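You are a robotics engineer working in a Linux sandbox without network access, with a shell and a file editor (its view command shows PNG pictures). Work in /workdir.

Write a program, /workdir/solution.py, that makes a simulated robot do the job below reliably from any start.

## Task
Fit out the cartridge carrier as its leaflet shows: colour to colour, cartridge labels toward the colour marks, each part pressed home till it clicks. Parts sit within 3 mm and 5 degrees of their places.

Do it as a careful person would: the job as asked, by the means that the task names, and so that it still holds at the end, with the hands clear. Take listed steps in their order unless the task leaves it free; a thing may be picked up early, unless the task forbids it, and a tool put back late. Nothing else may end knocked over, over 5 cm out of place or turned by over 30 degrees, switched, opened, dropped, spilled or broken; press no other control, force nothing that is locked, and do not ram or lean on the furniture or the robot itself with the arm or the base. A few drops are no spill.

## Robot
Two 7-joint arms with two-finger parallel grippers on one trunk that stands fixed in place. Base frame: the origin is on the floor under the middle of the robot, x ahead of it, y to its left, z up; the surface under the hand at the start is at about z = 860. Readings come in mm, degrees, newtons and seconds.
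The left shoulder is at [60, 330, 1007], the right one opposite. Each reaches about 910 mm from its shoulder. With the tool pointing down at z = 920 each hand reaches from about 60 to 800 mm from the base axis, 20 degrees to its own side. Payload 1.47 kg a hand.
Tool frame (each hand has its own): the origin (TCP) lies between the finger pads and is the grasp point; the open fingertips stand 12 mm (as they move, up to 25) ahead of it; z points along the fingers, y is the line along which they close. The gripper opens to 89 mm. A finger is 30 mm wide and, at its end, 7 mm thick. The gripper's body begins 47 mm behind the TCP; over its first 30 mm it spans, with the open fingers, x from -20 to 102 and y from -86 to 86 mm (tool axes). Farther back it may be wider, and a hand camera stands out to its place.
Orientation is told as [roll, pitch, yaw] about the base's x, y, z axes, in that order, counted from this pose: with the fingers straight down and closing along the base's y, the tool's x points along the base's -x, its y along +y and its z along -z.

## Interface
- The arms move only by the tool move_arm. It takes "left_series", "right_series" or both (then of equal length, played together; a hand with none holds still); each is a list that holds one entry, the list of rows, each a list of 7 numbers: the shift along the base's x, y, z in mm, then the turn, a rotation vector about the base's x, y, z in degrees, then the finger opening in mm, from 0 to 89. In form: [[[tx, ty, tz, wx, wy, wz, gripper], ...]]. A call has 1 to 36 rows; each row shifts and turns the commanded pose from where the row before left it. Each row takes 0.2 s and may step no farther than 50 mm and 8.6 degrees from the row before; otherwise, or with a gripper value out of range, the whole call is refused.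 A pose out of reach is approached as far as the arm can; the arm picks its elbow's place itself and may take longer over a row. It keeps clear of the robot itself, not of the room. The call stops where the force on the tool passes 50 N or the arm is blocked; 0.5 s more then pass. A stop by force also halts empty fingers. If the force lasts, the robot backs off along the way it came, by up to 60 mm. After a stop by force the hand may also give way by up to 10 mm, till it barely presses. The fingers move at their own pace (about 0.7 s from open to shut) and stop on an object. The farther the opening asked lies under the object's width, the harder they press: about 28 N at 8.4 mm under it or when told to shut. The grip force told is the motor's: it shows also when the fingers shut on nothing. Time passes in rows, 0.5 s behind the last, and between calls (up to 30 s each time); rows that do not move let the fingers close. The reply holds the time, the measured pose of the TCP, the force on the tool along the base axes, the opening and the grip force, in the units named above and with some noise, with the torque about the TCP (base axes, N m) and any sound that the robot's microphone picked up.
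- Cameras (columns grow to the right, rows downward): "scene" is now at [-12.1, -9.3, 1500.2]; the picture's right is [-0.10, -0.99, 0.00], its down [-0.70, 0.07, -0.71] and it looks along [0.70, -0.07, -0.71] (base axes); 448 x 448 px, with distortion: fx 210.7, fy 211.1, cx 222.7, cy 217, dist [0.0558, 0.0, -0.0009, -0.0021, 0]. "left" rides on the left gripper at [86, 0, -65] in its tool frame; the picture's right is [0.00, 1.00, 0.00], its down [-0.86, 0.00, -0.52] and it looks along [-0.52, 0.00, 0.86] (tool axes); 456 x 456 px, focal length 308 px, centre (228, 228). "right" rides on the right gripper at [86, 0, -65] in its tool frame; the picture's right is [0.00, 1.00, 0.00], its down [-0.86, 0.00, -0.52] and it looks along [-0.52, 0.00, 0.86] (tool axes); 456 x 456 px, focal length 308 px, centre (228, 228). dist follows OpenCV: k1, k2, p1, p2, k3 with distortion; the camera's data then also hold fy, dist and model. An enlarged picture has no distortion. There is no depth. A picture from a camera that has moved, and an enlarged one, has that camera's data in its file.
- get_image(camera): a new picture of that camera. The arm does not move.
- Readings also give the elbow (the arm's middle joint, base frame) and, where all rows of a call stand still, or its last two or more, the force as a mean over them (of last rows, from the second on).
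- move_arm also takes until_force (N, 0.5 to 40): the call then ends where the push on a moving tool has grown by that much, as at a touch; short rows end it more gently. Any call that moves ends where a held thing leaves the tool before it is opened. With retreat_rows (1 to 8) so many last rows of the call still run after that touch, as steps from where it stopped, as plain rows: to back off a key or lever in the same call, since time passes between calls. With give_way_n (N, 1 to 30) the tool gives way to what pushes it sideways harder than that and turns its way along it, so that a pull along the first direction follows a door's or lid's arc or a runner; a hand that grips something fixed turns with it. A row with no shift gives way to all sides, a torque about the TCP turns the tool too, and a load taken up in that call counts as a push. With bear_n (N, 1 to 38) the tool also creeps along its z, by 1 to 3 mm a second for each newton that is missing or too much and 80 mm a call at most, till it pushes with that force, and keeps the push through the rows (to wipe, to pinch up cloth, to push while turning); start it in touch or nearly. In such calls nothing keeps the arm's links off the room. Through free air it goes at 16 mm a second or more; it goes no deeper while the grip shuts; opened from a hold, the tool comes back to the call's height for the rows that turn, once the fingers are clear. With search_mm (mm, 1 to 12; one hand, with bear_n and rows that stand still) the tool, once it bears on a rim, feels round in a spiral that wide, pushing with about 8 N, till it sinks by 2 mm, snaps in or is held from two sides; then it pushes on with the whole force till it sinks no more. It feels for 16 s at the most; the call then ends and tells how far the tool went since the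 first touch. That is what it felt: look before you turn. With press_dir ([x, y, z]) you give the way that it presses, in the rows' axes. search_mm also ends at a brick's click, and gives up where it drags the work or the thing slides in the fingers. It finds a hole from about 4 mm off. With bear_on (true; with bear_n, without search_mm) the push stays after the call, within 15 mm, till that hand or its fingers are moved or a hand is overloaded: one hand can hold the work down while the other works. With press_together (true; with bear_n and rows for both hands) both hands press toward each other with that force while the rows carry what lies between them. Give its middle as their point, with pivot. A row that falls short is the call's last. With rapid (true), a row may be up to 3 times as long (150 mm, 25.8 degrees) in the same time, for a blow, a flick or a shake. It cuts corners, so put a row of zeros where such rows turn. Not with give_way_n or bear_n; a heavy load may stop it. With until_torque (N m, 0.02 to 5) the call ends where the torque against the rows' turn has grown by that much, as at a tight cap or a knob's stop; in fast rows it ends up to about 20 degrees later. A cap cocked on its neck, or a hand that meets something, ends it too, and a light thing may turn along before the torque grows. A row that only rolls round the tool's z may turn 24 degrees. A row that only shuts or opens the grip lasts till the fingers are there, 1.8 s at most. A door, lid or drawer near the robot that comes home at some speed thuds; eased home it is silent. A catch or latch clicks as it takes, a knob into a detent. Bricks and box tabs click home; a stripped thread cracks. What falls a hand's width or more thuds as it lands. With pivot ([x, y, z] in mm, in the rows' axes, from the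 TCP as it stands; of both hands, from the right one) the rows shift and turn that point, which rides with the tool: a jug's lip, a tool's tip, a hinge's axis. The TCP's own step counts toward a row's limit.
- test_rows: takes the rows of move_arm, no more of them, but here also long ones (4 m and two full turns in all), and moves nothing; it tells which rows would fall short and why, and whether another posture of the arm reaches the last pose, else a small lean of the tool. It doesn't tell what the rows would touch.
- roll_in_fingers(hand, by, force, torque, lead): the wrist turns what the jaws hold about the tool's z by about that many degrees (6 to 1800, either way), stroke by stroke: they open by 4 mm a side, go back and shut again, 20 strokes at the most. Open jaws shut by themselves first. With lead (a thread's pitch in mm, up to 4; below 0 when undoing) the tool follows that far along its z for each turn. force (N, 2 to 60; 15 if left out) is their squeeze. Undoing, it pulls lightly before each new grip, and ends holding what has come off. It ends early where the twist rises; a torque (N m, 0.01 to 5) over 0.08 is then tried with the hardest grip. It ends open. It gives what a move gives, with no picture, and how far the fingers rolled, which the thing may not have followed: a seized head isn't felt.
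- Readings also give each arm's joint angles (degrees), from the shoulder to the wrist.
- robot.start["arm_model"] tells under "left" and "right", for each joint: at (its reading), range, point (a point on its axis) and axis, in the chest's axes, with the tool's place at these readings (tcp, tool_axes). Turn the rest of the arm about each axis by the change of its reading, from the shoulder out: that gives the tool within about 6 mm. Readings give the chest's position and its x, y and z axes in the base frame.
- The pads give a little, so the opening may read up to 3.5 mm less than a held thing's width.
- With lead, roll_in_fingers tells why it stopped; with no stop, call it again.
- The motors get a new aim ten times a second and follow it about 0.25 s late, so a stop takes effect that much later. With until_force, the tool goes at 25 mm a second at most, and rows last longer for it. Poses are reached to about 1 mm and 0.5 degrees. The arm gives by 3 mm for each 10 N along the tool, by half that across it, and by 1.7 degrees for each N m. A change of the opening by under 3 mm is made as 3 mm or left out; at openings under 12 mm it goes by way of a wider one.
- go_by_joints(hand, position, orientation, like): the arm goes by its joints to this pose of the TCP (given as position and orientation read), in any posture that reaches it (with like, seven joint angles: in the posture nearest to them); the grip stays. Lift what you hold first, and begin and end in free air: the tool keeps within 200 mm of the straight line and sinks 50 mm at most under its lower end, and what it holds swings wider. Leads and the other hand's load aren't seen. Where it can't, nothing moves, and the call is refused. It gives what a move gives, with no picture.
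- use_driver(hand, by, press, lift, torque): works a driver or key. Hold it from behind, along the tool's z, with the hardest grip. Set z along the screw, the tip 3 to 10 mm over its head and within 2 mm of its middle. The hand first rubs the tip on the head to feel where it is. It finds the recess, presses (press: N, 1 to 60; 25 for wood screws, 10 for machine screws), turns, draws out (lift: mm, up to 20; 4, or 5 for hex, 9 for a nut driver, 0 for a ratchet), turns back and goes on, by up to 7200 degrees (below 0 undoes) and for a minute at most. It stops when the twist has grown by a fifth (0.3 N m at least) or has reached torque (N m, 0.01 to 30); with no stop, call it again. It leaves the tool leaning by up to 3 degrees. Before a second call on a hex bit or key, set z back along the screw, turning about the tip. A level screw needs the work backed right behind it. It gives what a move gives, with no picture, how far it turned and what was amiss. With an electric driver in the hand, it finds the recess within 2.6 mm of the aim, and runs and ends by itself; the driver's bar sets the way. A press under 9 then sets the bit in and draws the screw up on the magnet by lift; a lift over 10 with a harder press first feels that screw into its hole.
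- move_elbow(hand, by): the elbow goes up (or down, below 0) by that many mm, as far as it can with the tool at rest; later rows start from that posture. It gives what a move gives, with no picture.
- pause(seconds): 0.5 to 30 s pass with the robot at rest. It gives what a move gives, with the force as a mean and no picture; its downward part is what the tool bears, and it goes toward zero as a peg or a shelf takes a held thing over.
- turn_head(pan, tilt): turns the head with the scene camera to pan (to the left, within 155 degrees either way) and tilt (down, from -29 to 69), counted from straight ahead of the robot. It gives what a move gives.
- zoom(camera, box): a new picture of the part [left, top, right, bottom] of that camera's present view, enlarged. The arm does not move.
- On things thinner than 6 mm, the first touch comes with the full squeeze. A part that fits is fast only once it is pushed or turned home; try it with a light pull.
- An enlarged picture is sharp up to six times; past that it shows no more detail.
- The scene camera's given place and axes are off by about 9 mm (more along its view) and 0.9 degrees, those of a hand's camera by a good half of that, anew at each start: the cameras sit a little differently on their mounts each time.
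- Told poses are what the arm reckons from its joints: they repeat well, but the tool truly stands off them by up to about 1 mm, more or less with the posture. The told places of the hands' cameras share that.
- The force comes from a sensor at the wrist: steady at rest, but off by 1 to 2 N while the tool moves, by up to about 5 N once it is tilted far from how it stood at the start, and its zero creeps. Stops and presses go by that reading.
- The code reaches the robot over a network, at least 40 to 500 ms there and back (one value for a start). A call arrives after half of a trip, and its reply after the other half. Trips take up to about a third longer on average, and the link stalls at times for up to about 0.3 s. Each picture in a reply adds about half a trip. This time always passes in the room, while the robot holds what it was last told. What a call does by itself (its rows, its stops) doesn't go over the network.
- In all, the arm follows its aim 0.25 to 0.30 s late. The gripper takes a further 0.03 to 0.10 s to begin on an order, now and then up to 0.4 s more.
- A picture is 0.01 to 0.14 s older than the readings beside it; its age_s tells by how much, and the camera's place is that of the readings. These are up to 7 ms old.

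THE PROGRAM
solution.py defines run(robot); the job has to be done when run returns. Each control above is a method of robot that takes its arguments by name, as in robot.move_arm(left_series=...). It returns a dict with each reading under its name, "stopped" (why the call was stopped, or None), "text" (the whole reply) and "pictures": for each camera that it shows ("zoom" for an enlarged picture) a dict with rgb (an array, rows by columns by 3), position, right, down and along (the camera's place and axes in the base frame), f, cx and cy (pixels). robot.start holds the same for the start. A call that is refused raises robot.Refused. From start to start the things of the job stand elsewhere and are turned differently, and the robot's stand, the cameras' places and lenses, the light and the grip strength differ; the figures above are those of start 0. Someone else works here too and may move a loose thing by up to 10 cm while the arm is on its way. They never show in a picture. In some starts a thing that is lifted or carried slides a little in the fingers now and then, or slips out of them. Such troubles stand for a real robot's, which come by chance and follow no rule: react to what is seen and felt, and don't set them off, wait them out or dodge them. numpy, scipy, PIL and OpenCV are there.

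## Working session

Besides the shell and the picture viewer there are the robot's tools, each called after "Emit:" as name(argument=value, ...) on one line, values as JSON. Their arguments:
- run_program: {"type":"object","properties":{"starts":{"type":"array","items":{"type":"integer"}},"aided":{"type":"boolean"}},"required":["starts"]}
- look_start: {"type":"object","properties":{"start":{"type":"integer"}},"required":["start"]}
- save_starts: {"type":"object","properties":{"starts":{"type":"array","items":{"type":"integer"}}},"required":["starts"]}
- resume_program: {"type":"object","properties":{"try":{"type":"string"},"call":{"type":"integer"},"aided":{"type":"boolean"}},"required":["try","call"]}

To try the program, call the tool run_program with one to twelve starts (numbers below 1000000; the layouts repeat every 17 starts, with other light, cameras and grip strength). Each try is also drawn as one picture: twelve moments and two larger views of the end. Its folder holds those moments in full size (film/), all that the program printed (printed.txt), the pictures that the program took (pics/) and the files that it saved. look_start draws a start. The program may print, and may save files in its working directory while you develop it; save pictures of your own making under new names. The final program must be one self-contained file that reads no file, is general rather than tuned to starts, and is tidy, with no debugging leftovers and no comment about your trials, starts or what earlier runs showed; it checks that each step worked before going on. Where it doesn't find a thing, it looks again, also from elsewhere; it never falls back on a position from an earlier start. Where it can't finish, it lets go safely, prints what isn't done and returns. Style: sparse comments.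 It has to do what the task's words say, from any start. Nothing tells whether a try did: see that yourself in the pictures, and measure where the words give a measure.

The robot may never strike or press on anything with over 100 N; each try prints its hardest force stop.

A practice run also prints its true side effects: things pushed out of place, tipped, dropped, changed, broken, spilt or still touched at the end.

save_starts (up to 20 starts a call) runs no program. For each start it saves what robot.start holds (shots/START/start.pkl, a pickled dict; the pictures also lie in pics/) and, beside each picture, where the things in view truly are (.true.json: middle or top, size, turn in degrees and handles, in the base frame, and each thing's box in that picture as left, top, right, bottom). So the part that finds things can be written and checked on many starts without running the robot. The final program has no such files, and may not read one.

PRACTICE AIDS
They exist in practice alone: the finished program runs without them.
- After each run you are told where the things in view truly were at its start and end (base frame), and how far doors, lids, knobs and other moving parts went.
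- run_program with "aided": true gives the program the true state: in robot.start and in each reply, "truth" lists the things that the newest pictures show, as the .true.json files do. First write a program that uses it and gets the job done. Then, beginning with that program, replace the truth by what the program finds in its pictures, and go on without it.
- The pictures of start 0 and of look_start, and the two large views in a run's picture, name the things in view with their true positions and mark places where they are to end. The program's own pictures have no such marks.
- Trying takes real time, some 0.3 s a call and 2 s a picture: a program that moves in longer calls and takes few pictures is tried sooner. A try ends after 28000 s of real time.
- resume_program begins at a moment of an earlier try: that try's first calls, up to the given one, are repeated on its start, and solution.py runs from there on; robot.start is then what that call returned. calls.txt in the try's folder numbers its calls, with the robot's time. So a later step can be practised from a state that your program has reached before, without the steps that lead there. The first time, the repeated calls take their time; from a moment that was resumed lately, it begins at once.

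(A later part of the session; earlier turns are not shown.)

```bash
cd /workdir; cat src/45_bench.py src/50_arm.py src/60_plan.py
```

```text
class Bench:
    """What is known to lie where."""

    def __init__(self, carrier):
        self.carrier = carrier
        self.table = carrier[2, 3] + TABLE_TOP
        self.parts = kit()
        self.cloths = []

    def level(self, P):
        return self.table - TABLE_TOP * (off_board(apply(inverse(self.carrier), P)) < 0)

    def levels(self, p, radius):
        out = off_board(apply(inverse(self.carrier), p))
        return [self.table - TABLE_TOP] * int(out < radius) + [self.table] * int(out > -radius)

    def pose(self, part):
        return self.carrier @ part.seat if part.seated else part.T

    def others(self, *but):
        placed = [(p.shape, self.pose(p)) for p in self.parts if p not in but and self.pose(p) is not None]
        return placed + [(cloth, self.carrier) for cloth in self.cloths]

    def around(self, p, *but):
        return [(shape, T) for shape, T in self.others(*but) + [(CARRIER, self.carrier)]
                if shape.depth(apply(inverse(T), p[None]))[0] < 130]

    def neighbours(self, part, reach):
        """The loose parts near this one, the nearest first."""
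        loose = [(norm(p.centre() - part.centre()), p) for p in self.parts if p is not part and not p.seated and p.T is not None]
        return [p for far, p in sorted(loose, key=first) if far < reach]

    def lay_flat(self, part, T):
        """The pose with a face that nearly lies on the ground laid right on it."""
        i = np.abs(T[2, :3]).argmax()
        up = T[:3, i] * np.sign(T[2, i])
        if up[2] < 0.998 or (part.kind == 'connector' and i != 2):
            return T
        R = turn(np.degrees(np.cross(up, Z))) @ T[:3, :3]
        flat = frame(R, part.centre(T) - R @ part.middle)
        corners = apply(flat, part.shape.corners)
        drop = (corners[:, 2] - self.level(corners)).min()
        return shifted(flat, -drop * Z) if abs(drop) < 2 else T

    def study(self, view):
        view.colours = Colours(view, self.carrier)
        return view

    def find_cloths(self, views):
        xs, ys = np.arange(-360, 220, 5), np.arange(-620, 620, 5)
        grid = apply(self.carrier, np.stack(np.meshgrid(xs, ys, [4], indexing='ij'), -1)[:, :, 0])
        seen = teal = 0
        for v in views:
            uv = v.project(grid)
            k = sample(v.colours.open, uv) * v.within(uv)
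            seen, teal = seen + k, teal + k * sample(np.uint8(v.colours.cloth), uv)
        count, labels, stats, _ = cv2.connectedComponentsWithStats(np.uint8(teal > 0.4 * seen))
        self.cloths = []
        for i in [i for i in range(1, count) if stats[i, 4] > 80]:
            hull = cv2.fillConvexPoly(np.zeros(labels.shape, np.uint8), cv2.convexHull(cv2.findNonZero(np.uint8(labels == i))), 1)
            boxes = []
            for top, inset in ((20, 1), (55, 11)):
                inner = cv2.erode(hull, np.ones((inset, inset), np.uint8))
                for j in range(0, len(xs), 4):
                    y = ys[inner[j:j + 4].any(0)]
                    if len(y):
                        boxes.append((xs[j] - 5, xs[j] + 20, y[0] - 6, y[-1] + 6, TABLE_TOP, top))
            self.cloths.append(Shape(boxes, step=4))

    def search(self, part, views):
        """Looks for the part all over these pictures."""
        best = 0.25, None
        for p, radius in Finder(part, views, self.others(part)).glimpses(self.table + 3):
            rays = [unit(v.T[:3, 3] - p) for v in views]
            rank = [v.scale(p) * v.clear(p[None] + 5 * Z, [(CARRIER, self.carrier)])[0] * (0.4 if ray[2] > 0.975 else 1)
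                    for v, ray in zip(views, rays)]
            use = [views[i] for i in np.argsort(rank)[::-1][:3] if rank[i] > 0]
            if use and best[0] < 0.72:
                finder = Finder(part, use, self.around(p, part))
                best = max(best, finder.recognise(p, radius, self.levels(p, 12)), key=first)
        part.T = best[1]
        return best[0]

    def take_stock(self, views):
        loose = [p for p in self.parts if not p.seated]
        for part in loose:
            part.T = None
        for part in sorted(loose, key=lambda p: (p.kind == 'connector', p.colour in ('black', 'grey'), -p.size[0] * p.size[1])):
            self.search(part, views)


# ---------------------------------------------------------------- arms

class Trouble(Exception):
    """A step went wrong in a way that a fresh look and another go may mend."""


class Kinematics:
    REST = np.radians([20, 10, 0, 90, 0, 85, 0])
    WEIGHT = np.array([0.5, 0.5, 0.8, 0.2, 0.8, 0.3, 0.2])

    def __init__(self, model, chest):
        self.at, self.limit = np.radians(model['at']), np.radians(model['range'])
        self.point = apply(chest, model['point'])
        self.axis = unit(np.array(model['axis']) @ chest[:3, :3].T)
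        self.tool = chest @ frame(Rotation.from_matrix(np.array(model['tool_axes']).T).as_matrix(), model['tcp'])
        self.cross = np.array([np.cross(np.eye(3), a) for a in self.axis])

    def forward(self, q):
        """Tool poses, joint points and joint axes for rows of joint angles."""
        n = len(q)
        R, t = np.tile(np.eye(3), (n, 1, 1)), np.zeros((n, 3))
        P, A, T = np.zeros((n, 7, 3)), np.zeros((n, 7, 3)), np.tile(np.eye(4), (n, 1, 1))
        for j, K in enumerate(self.cross):
            d = (q[:, j] - self.at[j])[:, None, None]
            P[:, j], A[:, j] = R @ self.point[j] + t, R @ self.axis[j]
            R = R @ (np.eye(3) + np.sin(d) * K + (1 - np.cos(d)) * (K @ K))
            t = P[:, j] - R @ self.point[j]
        T[:, :3, :3], T[:, :3, 3] = R, t
        return T @ self.tool, P, A

    def descend(self, goals, q, rounds=36):
        middle, half = self.limit.mean(1), np.ptp(self.limit, axis=1) / 2
        for i in range(rounds):
            T, P, A = self.forward(q)
            twist = Rotation.from_matrix(goals[:, :3, :3] @ T[:, :3, :3].transpose(0, 2, 1)).as_rotvec()
            e = np.c_[(goals - T)[:, :3, 3] / 300, twist]
            Jt = np.concatenate([np.cross(A, T[:, None, :3, 3] - P) / 300, A], 2)
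            J = Jt.transpose(0, 2, 1)
            ease = -(0.5 * ((q - middle) / half) ** 7 + 0.25 * self.WEIGHT * (q - self.REST)) * (i < rounds - 7)
            dq = Jt @ np.linalg.solve(J @ Jt + 2e-3 * np.eye(6), e[..., None] - J @ ease[..., None])
            dq = dq[..., 0] + ease
            q = np.clip(q + dq / np.maximum(1, 2 * np.abs(dq).max(1))[:, None], *self.limit.T)
        return q, 300 * norm(e), P

    def solve(self, goals, bench):
        """The easiest posture for each tool pose, and its cost (infinite where there is none)."""
        seeds = self.REST + np.radians([[0, 0, 0, 0, a, 0, b] for a in (-50, 50) for b in (-120, 0, 120)])
        n, m = len(goals), len(seeds)
        q, miss, P = self.descend(np.repeat(goals, m, 0), np.tile(seeds, (n, 1)))
        room = np.degrees(np.minimum(q - self.limit[:, 0], self.limit[:, 1] - q))
        cost = (self.WEIGHT * (q - self.REST) ** 2).sum(1) + (np.maximum(40 - room, 0) ** 2).sum(1) / 150
        bad = (miss > 2) | (room.min(1) < 12) | (q[:, 3] < 0.6) | (np.abs(q[:, 5]) < 0.25)
        wrist = P[:, 5]
        bad |= (P[:, 3, 2] < bench.table + 200) | (wrist[:, 2] < bench.table + 105) | (wrist[:, 0] < 235)
        bad |= apply(inverse(bench.carrier), P[:, 4:])[..., 0].max(1) > SHELF.lo[0, 0] - 50
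        cost = np.where(bad, np.inf, cost).reshape(n, m)
        best = np.arange(n), cost.argmin(1)
        return q.reshape(n, m, 7)[best], cost[best]


class Arm:
    def __init__(self, robot, hand):
        self.robot, self.hand = robot, hand
        self.side = 1 if hand == 'left' else -1
        chest = frame(np.array(robot.start['chest axes']).T, robot.start['chest position'])
        self.kin = Kinematics(robot.start['arm_model'][hand], chest)
        self.mount = np.eye(4)
        self.asked = 89.0
        self.load, self.clicked = None, False
        self.read(robot.start)

    def read(self, reply):
        roll, pitch, yaw = reply[self.hand + '_orientation']
        self.T = frame(tool_axes(yaw, pitch, roll), reply[self.hand + '_position'])
        self.q = np.radians(reply[self.hand + '_joint angles'])
        self.width = reply[self.hand + '_width']
        self.clicked |= 'snap' in reply.get('text', '')
        if self.load and self.width < self.load.width - 6:
            self.let_go()
            raise Trouble('it slipped out of the fingers')
        return reply

    def let_go(self):
        if self.load:
            self.load.part.T, self.load = self.T @ self.load.held, None

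    def play(self, steps, **options):
        rows = [[*map(float, s), float(self.asked)] for s in steps]
        for i in range(0, len(rows), 36):
            reply = self.read(self.robot.move_arm(**{self.hand + '_series': [rows[i:i + 36]]}, **options))
            if reply['stopped']:
                break
        return reply

    def follow(self, poses, step=35.0, rest=0, **options):
        steps, last = [], self.T
        for T in poses:
            d = gap(last, T)
            n = int(max(norm(d[:3]) / step, norm(d[3:]) / 8)) + 1
            steps += [d / n] * n
            last = T
        return self.play(steps + [np.zeros(6)] * rest, **options)

    def go(self, poses):
        """A move through free air."""
        return self.follow(poses, step=30 if self.load else 45)

    def shapes(self):
        """The hand and what it holds, with their poses in the tool's axes."""
        if not self.load:
            return [(hand(max(self.asked, self.width)), np.eye(4))]
        corners = self.load.part.shape.corners
        return [(hand(self.width), np.eye(4)), (Shape([np.c_[corners.min(0), corners.max(0)].ravel()]), self.load.held)]

    def at(self, T):
        miss = gap(self.T, T)
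        return norm(miss[:3]) < 3 and norm(miss[3:]) < 2

    def reach(self, poses, bench):
        """Postures for the way in to each of these poses, and their costs."""
        q, cost = self.kin.solve(np.array(poses), bench)
        q, miss, _ = self.kin.descend(np.array([way_in(T)[0] for T in poses]), q, 12)
        return q, np.where((miss < 2) & (q[:, 3] > 0.5), cost, np.inf)

    def spin_to(self, q):
        """How far the tool turns about the vertical on the way to this posture."""
        yaws = np.unwrap([lean_and_yaw(T)[1] for T in self.kin.forward(np.linspace(self.q, q, 16))[0]], period=360)
        return yaws[-1] - yaws[0]

    def grip(self, opening):
        self.let_go()
        self.asked = float(np.clip(opening, 0, 89))
        return self.play([np.zeros(6)] * 2)

    def by_joints(self, T, q):
        angles = Rotation.from_matrix(T[:3, :3] @ DOWN).as_euler('xyz', degrees=True)
        return self.read(self.robot.go_by_joints(hand=self.hand, position=T[:3, 3].tolist(),
                                                 orientation=angles.tolist(), like=np.degrees(q).tolist()))

    def picture(self, zoom=1.0, at=None):
        """A picture enlarged so many times, about the point at or else above the fingers."""
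        size = int(456 / min(max(zoom, 1), 6))
        centre = np.array([228.0, 0.0])
        if at is not None:
            d = apply(inverse(self.T @ CAMERA @ self.mount), at)
            centre = 228 + 308 * d[:2] / max(d[2], 1)
        left, top = (int(v) for v in np.clip(centre - size / 2, 0, 456 - size))
        if size == 456:
            picture = self.robot.get_image(camera=self.hand)['pictures'][self.hand]
        else:
            picture = self.robot.zoom(camera=self.hand, box=[left, top, left + size, top + size])['pictures']['zoom']
        return View(picture, self.hand, self.mount, self.width)


# ---------------------------------------------------------------- planning

# How each kind of part is held to be fitted: the camera's side, the width, and where the fingertips' middle lies.
FITTING = {'head': (X, 44, (0, 0, 9)), 'sensor': (-Y, 16, (0, 0, 11.5)), 'cartridge': (-Y, 50, (0, -7, 26)),
           'connector': (-Y, 13, (0, -3, 3)), 'bar': (-Y, 14, (0, 6.5, 7))}
LOWEST_TOOL = 24


def lean_and_yaw(T):
    lean = unit(np.cross(-Z, T[:3, 2])) * np.degrees(np.arccos(np.clip(-T[2, 2], -1, 1)))
    R = turn(-lean) @ T[:3, :3] @ DOWN
    return lean, np.degrees(np.arctan2(R[1, 0], R[0, 0]))


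def way_in(T):
    """Poses that lead to T: along the fingers, then straight down."""
    return [shifted(T, 25 * Z - 50 * T[:3, 2]), shifted(T, 25 * Z), T]


def straight(start, end, spin):
    """Poses on a straight line, whose turn about the vertical comes nearest to spin degrees."""
    (lean0, yaw0), (lean1, yaw1) = lean_and_yaw(start), lean_and_yaw(end)
    yaw1 += 360 * np.round((spin - yaw1 + yaw0) / 360)
    n = int(max(norm(gap(start, end)[:3]) / 28, (abs(yaw1 - yaw0) + norm(lean1 - lean0)) / 7.5)) + 2
    ends = np.r_[lean0, yaw0, start[:3, 3]], np.r_[lean1, yaw1, end[:3, 3]]
    return [frame(turn(x[:3]) @ tool_axes(x[3]), x[4:]) for x in np.linspace(*ends, n)]


class Room:
    """Points on everything that a hand has to keep off."""

    def __init__(self, bench, *but):
        self.bench, self.back = bench, inverse(bench.carrier)
        fixed = np.vstack([CARRIER.skin[CARRIER.skin[:, 2] > 2], NEST.skin, RIM.skin])
        self.things = np.vstack([apply(T, s.skin) for s, T in bench.others(*but) + [(CARRIER, bench.carrier)]])
        self.points = np.vstack([apply(bench.carrier, np.r_[fixed, SHELF_EDGE]), self.things])

    def clearance(self, shape, T, most=12.0):
        corners = apply(T, shape.corners)
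        near = ((self.points > corners.min(0) - most) & (self.points < corners.max(0) + most)).all(1)
        P = apply(inverse(T), self.points[near])
        for lo, hi in zip(shape.lo, shape.hi):
            most = min(most, np.maximum(lo - P, P - hi).max(1).min(initial=most))
        return min(most, SHELF.depth(apply(self.back, corners)).min())

    def height(self, shape, T):
        corners = apply(T, shape.corners)
        return (corners[:, 2] - self.bench.level(corners)).min()

    def route(self, shapes, path, least):
        """The path drawn back from the shelf and lifted over everything, and so high over the ground at least."""
        poses = []
        for T in path:
            far = max(apply(self.back @ T @ H, s.corners)[:, 0].max() for s, H in shapes) - SHELF.lo[0, 0] + 12
            T = shifted(T, -max(far, 0) * self.bench.carrier[:3, 0])
            T = shifted(T, max(least - min(self.height(s, T @ H) for s, H in shapes), 0) * Z)
            for _ in range(15):
                if min(self.clearance(s, T @ H) for s, H in shapes) < 10:
                    T = shifted(T, 8 * Z)
            poses.append(T)
        z = np.pad([T[2, 3] for T in poses], 1, 'edge')
        poses = [shifted(T, (max(z[i:i + 3]) - T[2, 3]) * Z) for i, T in enumerate(poses)]
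        return poses[:1] + poses + poses[-1:]


class Grasp:
    """A tool pose on a part: to 'fit' it, to 'stand' it up or to 'shift' it elsewhere."""

    def __init__(self, aim, part, pose, T, width, cost=0.0):
        self.aim, self.part, self.T, self.width, self.cost = aim, part, T, width, cost
        self.held = inverse(T) @ pose
        self.opening = self.arm = self.q = None


def jaw_lines(part):
    """The level lines along which the jaws can close, each with the width there and the points to be covered."""
    R = part.T[:3, :3]
    if part.kind != 'connector':
        skin = (part.shape if part.kind == 'head' else part.face).skin
        sides = [(R[:, i], np.ptp(skin[:, i]), np.abs(skin - part.middle)[:, i]) for i in range(3) if abs(R[2, i]) < 0.3]
        return [(s * y, width, apply(part.T, skin[out > width / 2 - 0.1]))
                for y, width, out in sides for s in (1, -1) if width < 60]
    body, ends = apply(part.T, np.linspace(Z, 13 * Z, 13)), apply(part.T, [0 * Z, 25 * Z])
    if R[2, 2] > 0.9:
        return [(turn(Z, a) @ X, 13, body) for a in range(0, 360, 30)]
    lines = [(unit(np.cross(Z, R[:, 2])), 13, body)] + [(unit(R[:, 2] * [1, 1, 0]), 25, ends)] * int(abs(R[2, 2]) < 0.2)
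    return [(s * y, width, core) for y, width, core in lines for s in (1, -1)]


def side_grasps(aim, part, bench, line, lean, offsets, cost):
    """Grasps along a jaw line, from as deep as the ground allows upward, whose pads hold enough of the part."""
    y, width, core = line
    over, depth, enough = (0.6, 1.8, 0.6) if part.kind == 'connector' else (1.5, 4.5, 0.03)
    side = unit(np.cross(Z, y))
    R = turn(y, -lean) @ np.column_stack([side, y, np.cross(side, y)])
    corners = np.array([(a, b * (width / 2 + 12), 0) for a in (-15, 15) for b in (-1, 1)]) @ R.T
    grasps = []
    for offset in offsets:
        tips = core.mean(0) + offset * side
        drop = min((tips[2] + corners[:, 2] - bench.level(tips + corners)).min() - over, tips[2] - core[:, 2].max() + 20)
        for rise in (0, 3.5, 7, 10.5):
            T = frame(R, tips - (drop - rise) * Z - tip(width) * R[:, 2])
            P = apply(inverse(T), core)
            share = ((np.abs(P[:, 0]) < (10 if len(core) == 2 else 13.5)) & (P[:, 2] < tip(width) - depth)).mean()
            if share > enough:
                grasps.append(Grasp(aim, part, part.T, T, width, cost + abs(offset) / 10 + rise / 7 - 2 * share))
    return grasps


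def fitting_grasps(part, bench):
    camera, width, tips = FITTING[part.kind]
    hold = frame(np.column_stack([camera, np.cross(-Z, camera), -Z]), tips + tip(width) * Z)
    if part.T[2, 2] > 0.97:
        for yaw in range(0, 360, {'cartridge': 360, 'connector': 30}.get(part.kind, 180)):
            pose = part.T @ frame(turn(Z, yaw))
            yield [Grasp('fit', part, pose, pose @ hold, width)]


def standing_grasps(part, bench):
    """Grasps of a lying part with the camera toward its top, so that it stands once the tool lies low."""
    up = part.T[:3, 2]
    lean = LOWEST_TOOL - np.degrees(np.arcsin(np.clip(up[2], -1, 1))) * (up[2] > -0.9)
    for line in jaw_lines(part) if up[2] < 0.9 else ():
        if up[2] < -0.9 or unit(np.cross(Z, line[0])) @ up > 0.7:
            if part.kind == 'connector':
                options = [(np.clip(lean, -10, most), (8.5, 11), (10 - most) / 8) for most in (10, 6)]
            else:
                offsets = (4, 10, 16) if part.kind == 'cartridge' else (3.5,)
                options = [(lean + more, offsets, abs(more) / 10) for more in (1, -5, 10)]
            yield from (side_grasps('stand', part, bench, line, *option) for option in options)


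def shifting_grasps(part, bench):
    offsets = (0, 5, -5, 9, -9, 14, -14, 20, -20) + (40, -40, 60, -60) * (part.kind == 'bar')
    for line in jaw_lines(part):
        for lean in (0, 12, -12, 25, -25, 45, -45):
            yield side_grasps('shift', part, bench, line, lean, offsets, abs(lean) / 30 + 2 * (len(line[2]) == 2))


def freest(grasps, room):
    """The best of these grasps that the open hand gets to without touching anything."""
    best = None
    for g in sorted(grasps, key=lambda g: g.cost):
        if best and g.cost >= best.cost:
            break
        for spare in (14, 9, 6):
            g.opening = round(g.width) + spare
            shape = hand(g.opening)
            margin = room.clearance(shape, g.T, 6)
            if margin > 1.2:
                break
        skin = g.part.shape.skin
        if margin > 1.2 and room.height(shape, g.T) > 0.2 \
                and hand(g.width).depth(apply(g.held, skin[skin[:, 2] > 45])).min(initial=9) > 1 \
                and min(room.clearance(shape, T, 6) for T in [shifted(g.T, 10 * Z)] + way_in(g.T)[:2]) > 1.2:
            g.cost += (6 - margin) / 3 + (14 - spare) / 4
            best = g if best is None or g.cost < best.cost else best
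    return best


def choose_grasp(part, room, arms, aims=('fit', 'stand', 'shift')):
    """The grasp that brings the part furthest on. The last of the arms does the fitting."""
    for aim in aims:
        groups = {'fit': fitting_grasps, 'stand': standing_grasps, 'shift': shifting_grasps}[aim](part, room.bench)
        free, options = [g for group in groups for g in [freest(group, room)] if g], []
        for arm in (arms[-1:] if aim == 'fit' else arms) if free else ():
            q, cost = arm.reach([g.T for g in free], room.bench)
            options += [(c + g.cost, g, arm, q) for c, g, q in zip(cost, free, q) if np.isfinite(c)]
        if options:
            _, grasp, arm, q = min(options, key=first)
            grasp.arm, grasp.q = arm, q
            return grasp


def setting_axes(grasp):
    """The tool's axes, but for a turn about the vertical, in which the held part is to be let go."""
    R = grasp.T[:3, :3]
    rest = R @ grasp.held[:3, :3]
    if grasp.aim == 'stand':
        up = rest[:, 2] if rest[2, 2] > -0.9 else unit(R[:, 0] * [1, 1, 0])
        return turn(Y, 90 - max(np.degrees(np.arcsin(-R[:, 2] @ up)), LOWEST_TOOL)) @ DOWN
    i = np.abs(rest[2]).argmax()
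    if grasp.part.kind == 'connector' and i != 2:
        return R
    return turn(np.degrees(np.cross(rest[:, i] * np.sign(rest[2, i]), Z))) @ R


def set_on(grasp, R, p):
    """The tool's pose with these axes that sets the held part on the point p."""
    pose = frame(R) @ grasp.held
    return frame(R, p - np.r_[grasp.part.centre(pose)[:2], apply(pose, grasp.part.shape.corners)[:, 2].min()])


def choose_place(grasp, room, arms):
    """A free spot, well in from the table's edge, from which the next grasp goes on: tool pose, posture and spot."""
    bench, part, R = room.bench, grasp.part, setting_axes(grasp)
    grid = np.array([(x, y, 0) for x in (-260, -225, -195, -105, -70, -35, 0, 35) for y in range(-285, 320, 30)])
    spots, radius = apply(bench.carrier, grid), part.size.max() / 2
    spots[:, 2] = bench.level(spots)
    free = np.array([norm((room.things - p)[:, :2]).min() for p in spots]) - radius
    worth = np.maximum(65 - free, 0) / 12 + norm(spots - grasp.T[:3, 3]) / 150 + np.maximum(-grid[:, 0] - 100, 0) / 50
    worth += sum(6 * (norm((spots - p)[:, :2]) < 40) for p in part.was)
    usable = np.flatnonzero((free > 20) & (np.abs(off_board(grid)) > radius + 12))
    best = usable[np.argsort(worth[usable])]
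    best = np.r_[best[:8], best[8::3][:16]]
    options = [(set_on(grasp, turn(Z, yaw) @ R, spots[i]), i) for i in best for yaw in range(0, 360, 30)]
    q, cost = grasp.arm.reach([T for T, _ in options], bench)
    cost += worth[[i for _, i in options]] + np.abs(q - grasp.q).sum(1) / 5
    shape, places = hand(grasp.width + 20), []
    for k in np.argsort(cost)[:np.isfinite(cost).sum()]:
        T, i = options[k]
        if min(room.clearance(shape, U) for U in way_in(T)) > 8 and room.height(shape, T) > -1 and len(places) < 25:
            places.append((T, q[k], spots[i]))
            then = copy.copy(part)
            then.T = T @ grasp.held
            if grasp.aim == 'stand' and part.kind == 'connector':
                then.T = frame(None, spots[i])
            then.T = shifted(then.T, 10 * unit((spots[i] - arms[-1].kin.point[0]) * [1, 1, 0]))
            if choose_grasp(then, room, arms, ('fit', 'stand')):
                return places[-1]
    if not places:
        raise Trouble('there is no room to put it')
    return places[0]


def shoving_pose(part, room, R, way):
    """The lowest pose with these axes from which the shut fingers can push the part that way, if there is one."""
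    skin, middle, shape = apply(part.T, part.shape.skin), part.centre(), hand(0)
    for z in np.arange(skin[:, 2].min() + 1.5, skin[:, 2].max() - 2, 1.5):
        T = frame(R, np.r_[middle[:2], z] - tip(0) * R[:, 2])
        while shape.depth(apply(inverse(T), skin)).min() < 2.5:
            T = shifted(T, -1.5 * unit(way))
        path = [shifted(T, d) for d in (30 * Z, 12 * Z, 0, way / 2, way)]
        if all(room.height(shape, U) > 1 and room.clearance(shape, U) > 1.2 for U in path):
            return T


def choose_shove(part, room, arms):
    """An arm, its pose and posture with the shut fingers behind the part, and a push toward free room."""
    skin, nearest, options = apply(part.T, part.shape.skin), KDTree(room.points), []
    for angle in range(0, 360, 30):
        way = 28 * turn(Z, angle) @ X
        gaps = [nearest.query(skin + s * way)[0].min() for s in (0, 0.15, 0.3, 0.6, 0.9)]
        axes = [turn(Y, -lean) @ tool_axes(angle + yaw) for lean in (0, 14) for yaw in range(0, 360, 90)]
        poses = [shoving_pose(part, room, R, way) for R in axes if min(gaps) > gaps[0] - 0.5]
        poses = [T for T in poses if T is not None]
        for arm in arms if poses else ():
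            q, cost = arm.reach(poses, room.bench)
            cost += [T[2, 3] / 2 + 10 * abs(T[0, 2]) - min(gaps[-1], 20) / 2 for T in poses]
            options += [(c, arm, T, posture, way) for c, T, posture in zip(cost, poses, q) if np.isfinite(c)]
    if not options:
        raise Trouble('there is no way to take it')
    return min(options, key=first)[1:]
```

```bash
cd /workdir; cat src/70_job.py; cat dev/debug.py; cat dev/build.sh dev/lg.sh
```

```text
# ---------------------------------------------------------------- the job

SURFACE = 860
# Heights over its seat from which each kind of part is aimed, and from which it is lowered by feel.
HOVER = {'head': (45, 12), 'sensor': (30, 14), 'cartridge': (58, 24), 'connector': (30, 13), 'bar': (30, 14)}


class Job:
    def __init__(self, robot):
        self.robot = robot
        self.left, self.right = self.arms = Arm(robot, 'left'), Arm(robot, 'right')
        self.bench = Bench(frame(None, [600, 0, SURFACE - TABLE_TOP]))
        self.working = self.trouble = None

    # ---- moving

    def travel(self, arm, T, q=None):
        """Up, across and down to T, in a posture like q."""
        if self.working not in (None, arm):
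            self.park(self.working)
        self.working = arm
        q = arm.kin.solve(T[None], self.bench)[0][0] if q is None else q
        room, shapes = Room(self.bench, arm.load and arm.load.part), arm.shapes()
        arm.go(room.route(shapes, straight(arm.T, T, arm.spin_to(q)), 30 if arm.load else 60) + [T])
        if not arm.at(T) or (not arm.load and np.abs(arm.q - q).max() > 0.9):
            arm.go(room.route(shapes, [arm.T], 135))
            arm.by_joints(room.route(shapes, [T], 135)[0], q)
            arm.go(room.route(shapes, [T], 60) + [T])
        if not arm.at(T):
            raise Trouble('the arm falls short')

    def park(self, arm):
        self.working = arm
        self.travel(arm, frame(tool_axes(180), [330, 420 * arm.side, self.bench.table + 260]))
        self.working = None

    def look(self, arm, p, far, zoom, yaw=None, unlike=(), part=None):
        """A picture of the place p, best from the side that yaw names and from another than the views unlike."""
        out = unit((p - arm.kin.point[0]) * [1, 1, 0])
        options = [(turn(np.cross(out, Z), lean) @ tool_axes(a), a, lean)
                   for lean in (0, 12, 25, 40) for a in range(0, 360, 30)]
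        poses = np.array([frame(R, p - R @ apply(CAMERA, far * Z)) for R, _, _ in options])
        q, cost = arm.kin.solve(poses, self.bench)
        room, others = Room(self.bench), self.bench.around(p, part)
        ring = p + 8 * np.array([X, -X, Y, -Y])
        for i in np.flatnonzero(np.isfinite(cost)):
            eye = apply(poses[i], CAMERA[:3, 3])
            ray = unit(eye - p)
            steep = np.degrees(np.arccos(ray[2]))
            cost[i] += max(20 - steep, steep - 40, 0) / 3 + options[i][2] / 25
            cost[i] += np.abs(q[i] - arm.q).sum() / 4 if yaw is None else abs((options[i][1] - yaw + 180) % 360 - 180) / 10
            cost[i] += sum(max(0.6 - norm(ray - unit(v.T[:3, 3] - p)), 0) * 20 for v in unlike)
            if part:
                cost[i] += 8 * sum(s.hides(apply(inverse(T), eye), apply(inverse(T), ring)).mean() for s, T in others)
        for i in np.argsort(cost):
            if np.isfinite(cost[i]) and room.clearance(hand(89), poses[i], 30) > 20:
                if arm.asked < 89:
                    arm.grip(89)
                self.travel(arm, poses[i], q[i])
                return arm.picture(zoom, p if zoom > 1.2 else None)
        raise Trouble('no view of the place')

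    def nearer(self, p):
        return self.left if p[1] > 20 else self.right

    # ---- finding things

    def find_board(self):
        for pan, tilt in ((0, 45), (-25, 45), (25, 45), (0, 55)):
            self.robot.turn_head(pan=pan, tilt=tilt)
            picture = self.robot.zoom(camera='scene', box=[64, 44, 384, 364])['pictures']['zoom']
            score, T = sight_board(View(picture, None, np.eye(4), 0), SURFACE - TABLE_TOP)
            if score > 0.3:
                return T
        raise Trouble('the board is not in sight')

    def set_up(self):
        """Finds the carrier, and with it and the fingers how the hand cameras really sit."""
        bench, sightings, tips = self.bench, [], {}
        for arm in self.arms:
            self.park(arm)
        board = self.find_board()
        guesses = [board @ frame(turn(Z, a)) @ frame(None, [*-BOARD, 0]) for a in (0, 180)]
        bench.carrier = guesses[0]
        for arm in self.arms:
            arm.mount, enough = np.eye(4), len(sightings) + 3
            for side, far in ((180, 280), (-90, 270), (0, 290), (90, 300), (150, 330), (-30, 250)):
                if len(sightings) == enough:
                    break
                view = self.look(arm, apply(bench.carrier, 25 * Z), far, 1.21 if guesses else 1.6, side * arm.side)
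                if arm.hand not in tips:
                    arm.grip(36)
                    share, p = sight_fingers(arm.picture(1.7, apply(arm.T, 12 * Z)))
                    if share > 0.38:
                        tips[arm.hand], arm.mount = p, frame(None, apply(inverse(CAMERA), 12 * Z) - p)
                        view.T = view.told @ arm.mount
                rough = [register(CARRIER, T, view, 75)[0] for T in guesses] or [bench.carrier]
                T, share = max((register(CARRIER, T, view, 14) for T in rough), key=lambda t: t[1])
                if share > 0.33:
                    sightings.append((view, T))
                    if guesses:
                        bench.carrier, guesses = frame(turn(Z, lean_and_yaw(T @ frame(DOWN))[1]), T[:3, 3]), []
        if guesses:
            raise Trouble('the carrier is not in sight')
        mounts, carrier, agreeing = calibrate(sightings, bench.carrier, tips)
        if any(agreeing.count(arm.hand) < 2 for arm in self.arms):
            raise Trouble('the views of the carrier disagree')
        bench.carrier, bench.table = carrier, carrier[2, 3] + TABLE_TOP
        for arm in self.arms:
            arm.mount = mounts[arm.hand]
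        return True

    def survey(self):
        views = []
        for arm in sorted(self.arms, key=lambda a: a is not self.working):
            for x, y, yaw in ((-10, 20, 180), (-10, 250, 180), (-50, 250, 0), (-50, 20, 0), (-230, 130, 0)):
                p = apply(self.bench.carrier, [x, 15 + y * arm.side, 0])
                views.append(self.bench.study(self.look(arm, p, 330, 1.1, yaw)))
        self.bench.find_cloths(views)
        self.bench.take_stock(views)

    def inspect(self, part):
        """A close look from two sides at where the part should be; tells whether it is there."""
        bench, p, views = self.bench, part.centre(), []
        arm = self.working if self.working and abs(p[1]) < 90 and p[0] < 550 else self.nearer(p)
        while len(views) < 3:
            views.append(bench.study(self.look(arm, p, 205, 1.2 if part.kind == 'bar' else 2, None, views, part)))
            score, T = Finder(part, views, bench.around(p, part)).recognise(p, 20, bench.levels(p, 12))
            if score < 0.2:
                return False
            if len(views) > 1 and score > 0.5:
                break
        part.T = bench.lay_flat(part, T)
        for other in bench.neighbours(part, 65):
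            score, T = Finder(other, views, bench.around(p, other)).settle(other.T)
            if score > 0.6:
                other.T = T
        return True

    def locate(self, part):
        bench = self.bench
        if part.T is not None:
            p = part.centre()
            fell = apply(part.T, part.shape.corners)[:, 2].min() > bench.level(p) + 12
            if not fell and self.inspect(part):
                return
            p[2], views = bench.level(p), []
            for _ in range(2):
                views.append(bench.study(self.look(self.nearer(p), p, 320, 1, None, views)))
            if bench.search(part, views) > 0.3 and self.inspect(part):
                return
        self.survey()
        if part.T is None or not self.inspect(part):
            raise Trouble('it is not to be found')

    # ---- handling

    def plan(self, part, ignoring=(), **options):
        return choose_grasp(part, Room(self.bench, part, *ignoring), self.arms, **options)

    def blocker(self, part):
        """A neighbour that is in the way of every grasp and can be taken itself."""
        near = self.bench.neighbours(part, 130)
        for n in range(1, len(near) + 1):
            if self.plan(part, near[:n]):
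                return next((other for other in near[:n][::-1] + near[n:] if self.plan(other, aims=['shift'])), None)

    def pick(self, grasp):
        arm, part, bench = grasp.arm, grasp.part, self.bench
        self.travel(arm, way_in(grasp.T)[0], grasp.q)
        p = part.centre()
        view = bench.study(arm.picture(1 if part.kind == 'bar' else 1.6, p))
        finder = Finder(part, [view], bench.around(p, part))
        T = fit(part.shape, part.T, [view], [2, 2, 0.3, 0.3, 0.3, 1], finder.others)[0]
        there = max(finder.cover(T), 0) / 2 + finder.detail(T) > 0.2 and norm(part.centre(T) - p) < 3
        if not there and (part.doubted is None or norm(part.doubted - p) > 3):
            part.doubted = p
            raise Trouble('it is not where it was')
        goal = shifted(grasp.T, (part.centre(T) - p) * [there, there, 0])
        arm.grip(grasp.opening)
        if not arm.follow(way_in(goal)[1:2], until_force=8)['stopped']:
            arm.follow([shifted(goal, 4 * Z)], until_force=6)
        if norm(arm.T[:3, 3] - goal[:3, 3]) > 6:
            raise Trouble('something is in the way of the fingers')
        feel = part.kind == 'connector' and grasp.aim != 'fit' and part.T[2, 2] < 0.9
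        if arm.follow([shifted(goal, -1.5 * feel * Z)], step=0.8, until_force=4)['stopped']:
            arm.follow([shifted(arm.T, 0.6 * Z)])
        held = inverse(arm.T) @ goal @ grasp.held
        arm.grip(0)
        if not grasp.width - 5 < arm.width < grasp.width + 2:
            raise Trouble('the grip missed')
        grasp.held, arm.load = shifted(held, [0, grasp.held[1, 3] - held[1, 3], 0]), grasp
        by_shelf = apply(inverse(bench.carrier), p)[0] > 130
        arm.go(way_in(arm.T)[1::-1] if by_shelf else [shifted(arm.T, 30 * Z)])

    def check_hold(self, grasp):
        arm, part = grasp.arm, grasp.part
        view = arm.picture(np.clip(90 / part.size.max(), 1, 2.6), apply(arm.T, part.centre(grasp.held)))
        share, held = sight_held(part.shape, grasp.held, view)
        if share > 0.3:
            grasp.held = held
        return share > 0.3

    def put_down(self, grasp, T, q, spot):
        arm = grasp.arm
        self.travel(arm, shifted(T, 25 * Z), q)
        before = grasp.held
        self.check_hold(grasp)
        slid = np.clip(gap(before, grasp.held)[4], -5, 20) if grasp.aim == 'stand' else 0
        T = set_on(grasp, T[:3, :3] @ turn(Y, -slid * (abs(slid) > 3)), spot)
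        if not arm.follow([shifted(T, 4 * Z)], step=4, until_force=4)['stopped']:
            arm.follow([shifted(T, -5 * Z)], step=0.8, until_force=3)
        arm.grip(grasp.width + 20)
        arm.follow(way_in(arm.T)[1::-1], step=15)

    def shove(self, part):
        arm, T, q, way = choose_shove(part, Room(self.bench, part), self.arms)
        self.travel(arm, shifted(T, 50 * Z), q)
        arm.grip(0)
        if not arm.follow([T], step=4, until_force=4)['stopped']:
            arm.follow([shifted(T, way)], step=3, until_force=5)
            part.T = shifted(part.T, 0.8 * gap(T, arm.T)[:3] * [1, 1, 0])
        arm.follow([shifted(arm.T, -way / 10), shifted(arm.T, 50 * Z - way / 10)], step=10)

    def aim(self, grasp, height):
        """Brings the held part to this height over its seat, by pictures of both."""
        arm, part, bench = grasp.arm, grasp.part, self.bench
        seated = [(p.shape, bench.pose(p)) for p in bench.parts if p.seated]
        self.check_hold(grasp)
        seen, share = fit(CARRIER, bench.carrier, [arm.picture()], [2, 2, 1, 0.1, 0.1, 1],
                          seated + [(part.shape, arm.T @ grasp.held)])
        goal = seen @ part.seat @ inverse(grasp.held)
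        arm.follow([shifted(goal, (arm.T - goal)[2, 3] * Z)])
        arm.follow([shifted(goal, height * Z)], until_force=6)
        return goal

    def press(self, grasp, goal):
        """Tells whether the part clicked home."""
        arm = grasp.arm
        arm.clicked = False
        arm.follow([shifted(goal, -2 * Z)], step=2.5, until_force=3)
        if arm.T[2, 3] > goal[2, 3] + 4:
            arm.play([np.zeros(6)] * 3, bear_n=22, search_mm=4, press_dir=[0, 0, -1])
        if arm.T[2, 3] < goal[2, 3] + 4 and (not arm.clicked or arm.T[2, 3] > goal[2, 3] + 2):
            arm.follow([shifted(arm.T, -13 * Z)], step=1, until_force=24)
        return arm.clicked

    def insert(self, grasp):
        arm, part, bench = grasp.arm, grasp.part, self.bench
        high, low = HOVER[part.kind]
        for _ in range(3):
            self.travel(arm, shifted(bench.carrier @ part.seat @ inverse(grasp.held), high * Z))
            goal = self.aim(grasp, low)
            part.seated = self.press(grasp, goal)
            if part.seated:
                arm.grip(grasp.width + 4)
            arm.follow([shifted(arm.T, (goal[2, 3] + high - arm.T[2, 3]) * Z)], step=15)
            if part.seated:
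                return
        raise Trouble('it does not go home')

    def advance(self, part):
        """One step toward the part's seat: it is fitted or stood up, or it or a neighbour is moved."""
        self.locate(part)
        grasp = self.plan(part)
        other = None if grasp else self.blocker(part)
        if other:
            self.locate(other)
            grasp = self.plan(other, aims=['stand', 'shift'])
        if not grasp:
            self.shove(part)
        elif grasp.aim == 'fit':
            self.pick(grasp)
            self.insert(grasp)
        else:
            grasp.part.was.append(grasp.part.centre())
            place = choose_place(grasp, Room(self.bench, grasp.part), self.arms)
            self.pick(grasp)
            self.put_down(grasp, *place)
        return part.seated

    def recover(self):
        """Empties the working hand and lifts it clear."""
        arm = self.working
        if arm and arm.load:
            grasp = arm.load
            grasp.aim, grasp.q = 'shift', arm.q
            self.put_down(grasp, *choose_place(grasp, Room(self.bench, grasp.part), self.arms))
        elif arm:
            if arm.asked < arm.width - 1:
                arm.grip(arm.width + 6)
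            arm.follow([shifted(arm.T, 40 * Z)], step=15)

    def withdraw(self):
        for arm in sorted(self.arms, key=lambda a: a is not self.working):
            self.park(arm)
        return True

    def persist(self, step, tries):
        """Repeats a step, clearing up after each trouble, until it tells that it is done."""
        for _ in range(tries):
            try:
                if self.trouble:
                    self.recover()
                self.trouble = None
                if step():
                    return True
            except (Trouble, self.robot.Refused) as error:
                self.trouble = error
        return False

    def run(self):
        parts = self.bench.parts
        if self.persist(self.set_up, 3):
            for part in parts:
                if not self.persist(lambda: self.advance(part), 14):
                    break
        missing, reason = [p.name for p in parts if not p.seated], self.trouble
        if not self.persist(self.withdraw, 3):
            print('The hands could not be withdrawn:', self.trouble)
        print(f'Not fitted: {", ".join(missing)} ({reason}).' if missing else 'Every part clicked home.')


def run(robot):
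    Job(robot).run()


# ---- debug wrapper (dev only)
import pickle, time, traceback
np.set_printoptions(suppress=True, precision=1, linewidth=200)
LOG = open('log.txt', 'w'); N = [0]; T0 = time.time(); CALLS = [0]; SIM=[0]
def log(*a): print('[%d %.0f]' % (CALLS[0], SIM[0]), *a, file=LOG, flush=True)
class Spy:
    def __init__(s, r): s.r = r; s.start = r.start; s.Refused = r.Refused
    def __getattr__(s, k):
        f = getattr(s.r, k)
        def g(**a):
            try: out = f(**a)
            except s.Refused as e: log('   REFUSED', k, str(e)[:200]); raise
            CALLS[0] += 1; SIM[0] = out.get('time', SIM[0])
            if k == 'move_arm' and (out['stopped'] or 'heard' in out['text'] or 'short' in out['text'] or VERBOSE[0]):
                h = 'left' if 'left_series' in a else 'right'
                extra = [l for l in out['text'].splitlines() if not l.startswith(('left_', 'right_', 'chest', 'head,', 'head pan', 'time', 'left joints', 'right joints', 'truth'))]
                log('   move', h[0], {x: a[x] for x in a if 'series' not in x}, np.array(out[h + '_position']), 'F', np.array(out[h + '_ft_force']), 'w', out[h + '_width'], 'g', out[h + '_grip_force'], '|', ' '.join(extra)[:260])
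            TR[0] = out.get('truth', TR[0]) if out.get('pictures') else TR[0]
            if k == 'go_by_joints': log('   by_joints', a['hand'], np.array(a['position']))
            return out
        return g
VERBOSE = [False]; TR = [None]
def tname(p): return {'head':'print head','sensor':'strip sensor','bar':'clamp bar'}.get(p.kind) or (p.colour+(' tube connector' if p.kind=='connector' else ' cartridge'))
def true_of(part, T):
    th = TR[0]; th = th.get('things', th) if isinstance(th, dict) else th
    for t in th or []:
        if t['name'] == tname(part): return 'true-est %s tilt %s/%.0f' % (np.array(t['centre']) - apply(T, Z * part.size[2] / 2), t.get('tilt'), np.degrees(np.arccos(np.clip(T[2, 2], -1, 1))))
    return ''
def show(x):
    if isinstance(x, Part): return x.name
    if isinstance(x, Arm): return x.hand
    if isinstance(x, Grasp): return '<%s %s %s w%d o%s at %s lean %.0f yaw %.0f>' % (x.aim, x.part.name, x.arm and x.arm.hand, x.width, x.opening, x.T[:3, 3], norm(lean_and_yaw(x.T)[0]), lean_and_yaw(x.T)[1])
    if isinstance(x, np.ndarray) and x.shape == (4, 4): return 'T%s z%s' % (x[:3, 3], np.round(x[:3, 2], 2).tolist())
    if isinstance(x, (tuple, list)): return '(' + ', '.join(show(v) for v in x[:6]) + ')'
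    if isinstance(x, (float, np.floating)): return '%.2f' % x
    if isinstance(x, (Room, View)): return ''
    return str(x)
def trace(owner, name, pre=False, post=True, verbose=False):
    f = getattr(owner, name) if not isinstance(owner, dict) else owner[name]
    def g(*a, **k):
        b = a if isinstance(owner, dict) else a[1:]
        if pre: log(name, *[show(x) for x in b])
        old = VERBOSE[0]; VERBOSE[0] = verbose or old
        try: r = f(*a, **k)
        except Trouble as e:
            if not getattr(e, 'told', 0): log('TROUBLE in', name, e); e.told = 1
            raise
        finally: VERBOSE[0] = old
        if post: log(' ', name, *([] if pre else [show(x) for x in b if isinstance(x, Part)]), '->', show(r))
        return r
    if isinstance(owner, dict): owner[name] = g
    else: setattr(owner, name, g)
def snapshot():
    j = JOB[0]; b = j.bench
    return dict(mounts={a.hand: a.mount for a in j.arms}, asked={a.hand: a.asked for a in j.arms}, working=j.working and j.working.hand,
                carrier=b.carrier, parts={p.name: (p.T, p.seated) for p in b.parts}, cloths=[np.stack([c.lo, c.hi], 2).reshape(-1, 6) for c in b.cloths],
                load={a.hand: a.load and dict(aim=a.load.aim, part=a.load.part.name, T=a.load.T, width=a.load.width, held=a.load.held) for a in j.arms})
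def restore(j, s):
    b = j.bench; b.carrier = s['carrier']; b.table = b.carrier[2, 3] + TABLE_TOP
    b.cloths = [Shape(c, step=4) for c in s['cloths']]
    for p in b.parts: p.T, p.seated = s['parts'][p.name]
    for a in j.arms:
        a.mount, a.asked, l = s['mounts'][a.hand], s['asked'][a.hand], s['load'][a.hand]
        if a.hand == s['working']: j.working = a
        if l:
            a.load = Grasp(l['aim'], next(p for p in b.parts if p.name == l['part']), np.eye(4), l['T'], l['width']); a.load.held, a.load.arm = l['held'], a
_picture = Arm.picture
def picture(self, *a, **k):
    v = _picture(self, *a, **k); N[0] += 1
    b = JOB[0].bench
    pickle.dump(dict(rgb=v.rgb, position=v.told[:3,3], right=v.told[:3,0], down=v.told[:3,1], along=v.told[:3,2], f=v.f, cx=v.c[0]+.5, cy=v.c[1]+.5, hand=self.hand, width=self.width, T=self.T, mount=self.mount, carrier=b.carrier, truth=TR[0], call=CALLS[0], state=snapshot(), load=self.load and (self.load.part.name, self.load.held, self.load.aim), parts={p.name: (p.T, p.seated) for p in b.parts}), open('v%03d.pkl' % N[0], 'wb'))
    log('   pic', N[0], self.hand[0]); return v
Arm.picture = picture
_fit = fit
def fit(shape, T, views, *a, **k):
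    U, m = _fit(shape, T, views, *a, **k)
    if VERBOSE[0] and shape is CARRIER: log('   fit carrier', '%.2f' % m, np.round(gap(T, U), 2).tolist())
    return U, m
_sh = sight_held
def sight_held(shape, held, view):
    m, H = _sh(shape, held, view); part = next(p for p in JOB[0].bench.parts if p.shape is shape)
    log('   held pic', N[0], '%.2f' % m, part.centre(H) - part.centre(held), gap(held, H)[3:], true_of(part, view.tool @ H)); return m, H
_ins = Job.inspect
def inspect(self, part):
    r = _ins(self, part); log('  inspect', part.name, r, 'pic', N[0], part.centre(), np.round(part.T[:3, 2], 1).tolist(), true_of(part, part.T)); return r
Job.inspect = inspect
_read = Arm.read
def read(self, reply):
    load = getattr(self, 'load', None)
    try: return _read(self, reply)
    except Trouble: log('  SLIP', load.part.name, load.aim, 'part at', load.part.centre(), 'tool y', np.round(self.T[:3,1],2).tolist(), 'z', np.round(self.T[:3,2],2).tolist(), 'secs since grip %.1f' % (SIM[0] - GRIP[0])); raise
    finally:
        if not load: GRIP[0] = SIM[0]
Arm.read = read; GRIP = [0]
_press = Job.press
def press(self, grasp, goal):
    r = _press(self, grasp, goal); log('  PRESS', grasp.part.name, r, 'off goal', gap(goal, grasp.arm.T)); return r
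Job.press = press
for n in ('find_board', 'blocker', 'set_up'): trace(Job, n)
for n in ('survey', 'locate', 'pick', 'put_down', 'travel', 'recover', 'shove'): trace(Job, n, n != 'travel', False)
trace(Job, 'advance', False, False)
trace(Job, 'insert', True, False, True)
trace(Finder, 'recognise'); trace(Bench, 'search')
for n in ('register', 'sight_fingers', 'choose_place', 'choose_shove'): trace(globals(), n)
JOB = [None]
def MAIN(job): job.run()
def run(robot):
    JOB[0] = job = Job(Spy(robot))
    try: MAIN(job)
    except Exception: log(traceback.format_exc()); print(traceback.format_exc()[-400:])
    print('seated', sum(p.seated for p in job.bench.parts), 'calls', CALLS[0], 'sim', SIM[0], 'real %.0f' % (time.time() - T0))
#!/bin/bash
cd /workdir; if [ "$1" = final ]; then cat src/*.py > solution.py; else cat src/*.py dev/debug.py $1 > solution.py; fi; python3 -c "import ast;ast.parse(open('solution.py').read())"; wc -l solution.py
#!/bin/bash
# lg.sh RUN [from] [to] : compact log
grep -v ' pic [0-9]* [lr]$' /workdir/runs/$1/log.txt | grep -v -e recognise -e ' register ' | awk -v a=${2:-0} -v b=${3:-99999} '{n=substr($1,2)+0} /^\[/{last=n} last>=a && last<=b' | sed -e 's/stopped in row \([0-9]*\) ([a-z]* hand): the force on the tool changed.*/TOUCH/' -e "s/{'until_force': \([0-9]*\)}/uf\1/" -e "s/{'bear_n': \([0-9]*\), 'search_mm.*\]}/search\1/" -e 's/; the commanded pose.*//' -e 's/  */ /g' | cut -c1-${W:-200}
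```

```bash
cd /workdir; cat /tmp/extra.py | head -60; ls runs | tail -20; W=230 dev/lg.sh 016_start0 | grep -A8 -m4 '] insert' | cut -c1-230
```

```text
def press(self, grasp, goal):
    arm = grasp.arm; arm.clicked = False; z = [np.zeros(6)]
    arm.follow([shifted(goal, -2 * Z)], step=2.5, until_force=3)
    if arm.T[2, 3] > goal[2, 3] + 4:
        log('SEARCH'); arm.play(z * 3, bear_n=9, search_mm=4, press_dir=[0, 0, -1])
    if arm.T[2, 3] < goal[2, 3] + 4:
        log('VARIANT', VAR[0], gap(goal, arm.T))
        o = [dict(give_way_n=2), {}, dict(give_way_n=4)][VAR[0]]
        if VAR[0] < 2:
            arm.play(z * 8, bear_n=22, press_dir=[0, 0, -1], **o); log('  off', gap(goal, arm.T))
            arm.play([np.r_[0, 0, -1, 0, 0, 0]] * 4, until_force=1)
        else:
            arm.play([np.r_[0, 0, -1, 0, 0, 0]] * 28, until_force=23, **o)
        log('  off', gap(goal, arm.T)); arm.play(z * 2)
    log('PRESS', grasp.part.name, arm.clicked, gap(goal, arm.T))
    return arm.clicked
Job.press = press
VAR = [0]
def MAIN(job):
    VAR[0] = int(np.argmin(np.abs(job.left.T[0, 3] - np.array([371.1, 380.0, 385.9]))))
    job.set_up(); job.survey()
    for i in (0, 1, 12):
        part = job.bench.parts[i]; job.persist(lambda: job.advance(part), 4)
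    job.withdraw()
014_start2
014_start4
014_start5
014_start6
014_start8
015_start1
015_start11
015_start12
015_start13
015_start14
015_start15
015_start2
015_start3
015_start5
015_start7
015_start8
015_start9
016_start11
016_start4
016_start6grep: /workdir/runs/016_start0/log.txt: No such file or directory
```

```bash
cd /workdir; for s in 4 6 11; do echo == $s; W=250 dev/lg.sh 016_start$s | grep -E "VARIANT|  off|PRESS|SEARCH|bear_n|snap|search" | grep -v ' search [a-z]' | cut -c1-250 | head -24; done
```

```text
== 4
[68 201] VARIANT 0 [ 0.6 0. 2.4 0.4 -0. -0.2]
[69 203] move r {'bear_n': 22, 'press_dir': [0, 0, -1], 'give_way_n': 2} [565. -49.3 906.8] F [-1.5 -0.5 20.8] w 43.9 g 27.7 | heard: snap
[71 206] PRESS amber head True [-0.1 0.1 1.2 0.1 -1. -0.1]
[130 330] SEARCH
[131 339] move r search9 [ 564.9 -142.3 908.5] F [-0.4 0.3 1.3] w 16.0 g 27.3 | the right tool went since the first touch: [-2.4, -0.8, 0.3] stopped in row 3 (right hand): it sank and bears again, or is held from two sides
[131 339] VARIANT 0 [-2. -0.3 1.5 1. -2.2 -0.4]
[132 341] move r {'bear_n': 22, 'press_dir': [0, 0, -1], 'give_way_n': 2} [ 565. -141.8 907. ] F [-2.6 -0.4 21.7] w 16.0 g 27.9 | heard: snap
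[134 343] PRESS orange sensor True [-1.9 0.3 0.1 0.7 -2.2 -0.3]
[155 384] VARIANT 0 [-0.2 -0.2 3. -0. -0.1 -0.1]
[156 386] move r {'bear_n': 22, 'press_dir': [0, 0, -1], 'give_way_n': 2} [554.4 -41.5 966.7] F [-1.5 -0.6 21.5] w 13.9 g 27.6 | 
[157 387] move r uf1 [553.8 -41.7 965.7] F [-1.1 -0.5 -0.5] w 13.9 g 27.4 | heard: snap TOUCH
[158 388] PRESS white bar True [-0.1 0.5 1.2 -0.3 -0.5 -0.2]
== 6
[225 630] VARIANT 1 [ 0.2 -0.2 2.2 0.2 0.3 -0.1]
[226 632] move r {'bear_n': 22, 'press_dir': [0, 0, -1]} [ 566.6 -141.1 905.6] F [-11.1 -3.1 22.1] w 16.0 g 27.9 | heard: snap
[228 635] PRESS orange sensor True [ 0.1 -0.2 1.4 0.2 0.1 -0. ]
[249 674] SEARCH
[250 692] move r search9 [549.6 -44.2 965.3] F [ 6. -0.4 7.3] w 14.0 g 28.1 | the right tool went since the first touch: [-5.4, -0.6, -0.8]
[250 692] VARIANT 1 [-5.7 0.4 2.1 0.4 -1.8 1. ]
[251 694] move r {'bear_n': 22, 'press_dir': [0, 0, -1]} [551.8 -43.6 963.4] F [ 4.9 -2.8 21.5] w 14.0 g 27.6 | heard: snap
[253 696] PRESS white bar True [-3.3 0.9 0.2 0.4 -1.9 0.8]
== 11
[68 228] VARIANT 2 [-0.5 -0.3 2. 0.2 0. -0. ]
[69 233] move r {'until_force': 23, 'give_way_n': 4} [565.5 -50.1 903.6] F [-1.6 -1.4 2.2] w 44.0 g 27.9 | heard: snap TOUCH
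[70 234] PRESS amber head True [-1.1 -0.1 0.6 0.1 -1. -0. ]
[110 331] VARIANT 2 [-0.2 0.1 2.1 -0.1 0.1 0. ]
[111 336] move r {'until_force': 23, 'give_way_n': 4} [ 566.3 -141.7 906.6] F [-1.2 -0.5 1.3] w 16.0 g 28.3 | heard: snap TOUCH
[112 337] PRESS orange sensor True [-0.5 -0.3 0.9 0.2 -0.4 -0.1]
[152 429] VARIANT 2 [-0.3 0.6 1.7 -0.1 -0.5 -0.2]
[153 434] move r {'until_force': 23, 'give_way_n': 4} [554.5 -42.8 964.3] F [-2.3 -0.6 1.3] w 14.0 g 27.9 | heard: snap TOUCH
[154 435] PRESS white bar True [-0.7 0.6 0.5 -0.2 -0.5 -0.1]
```

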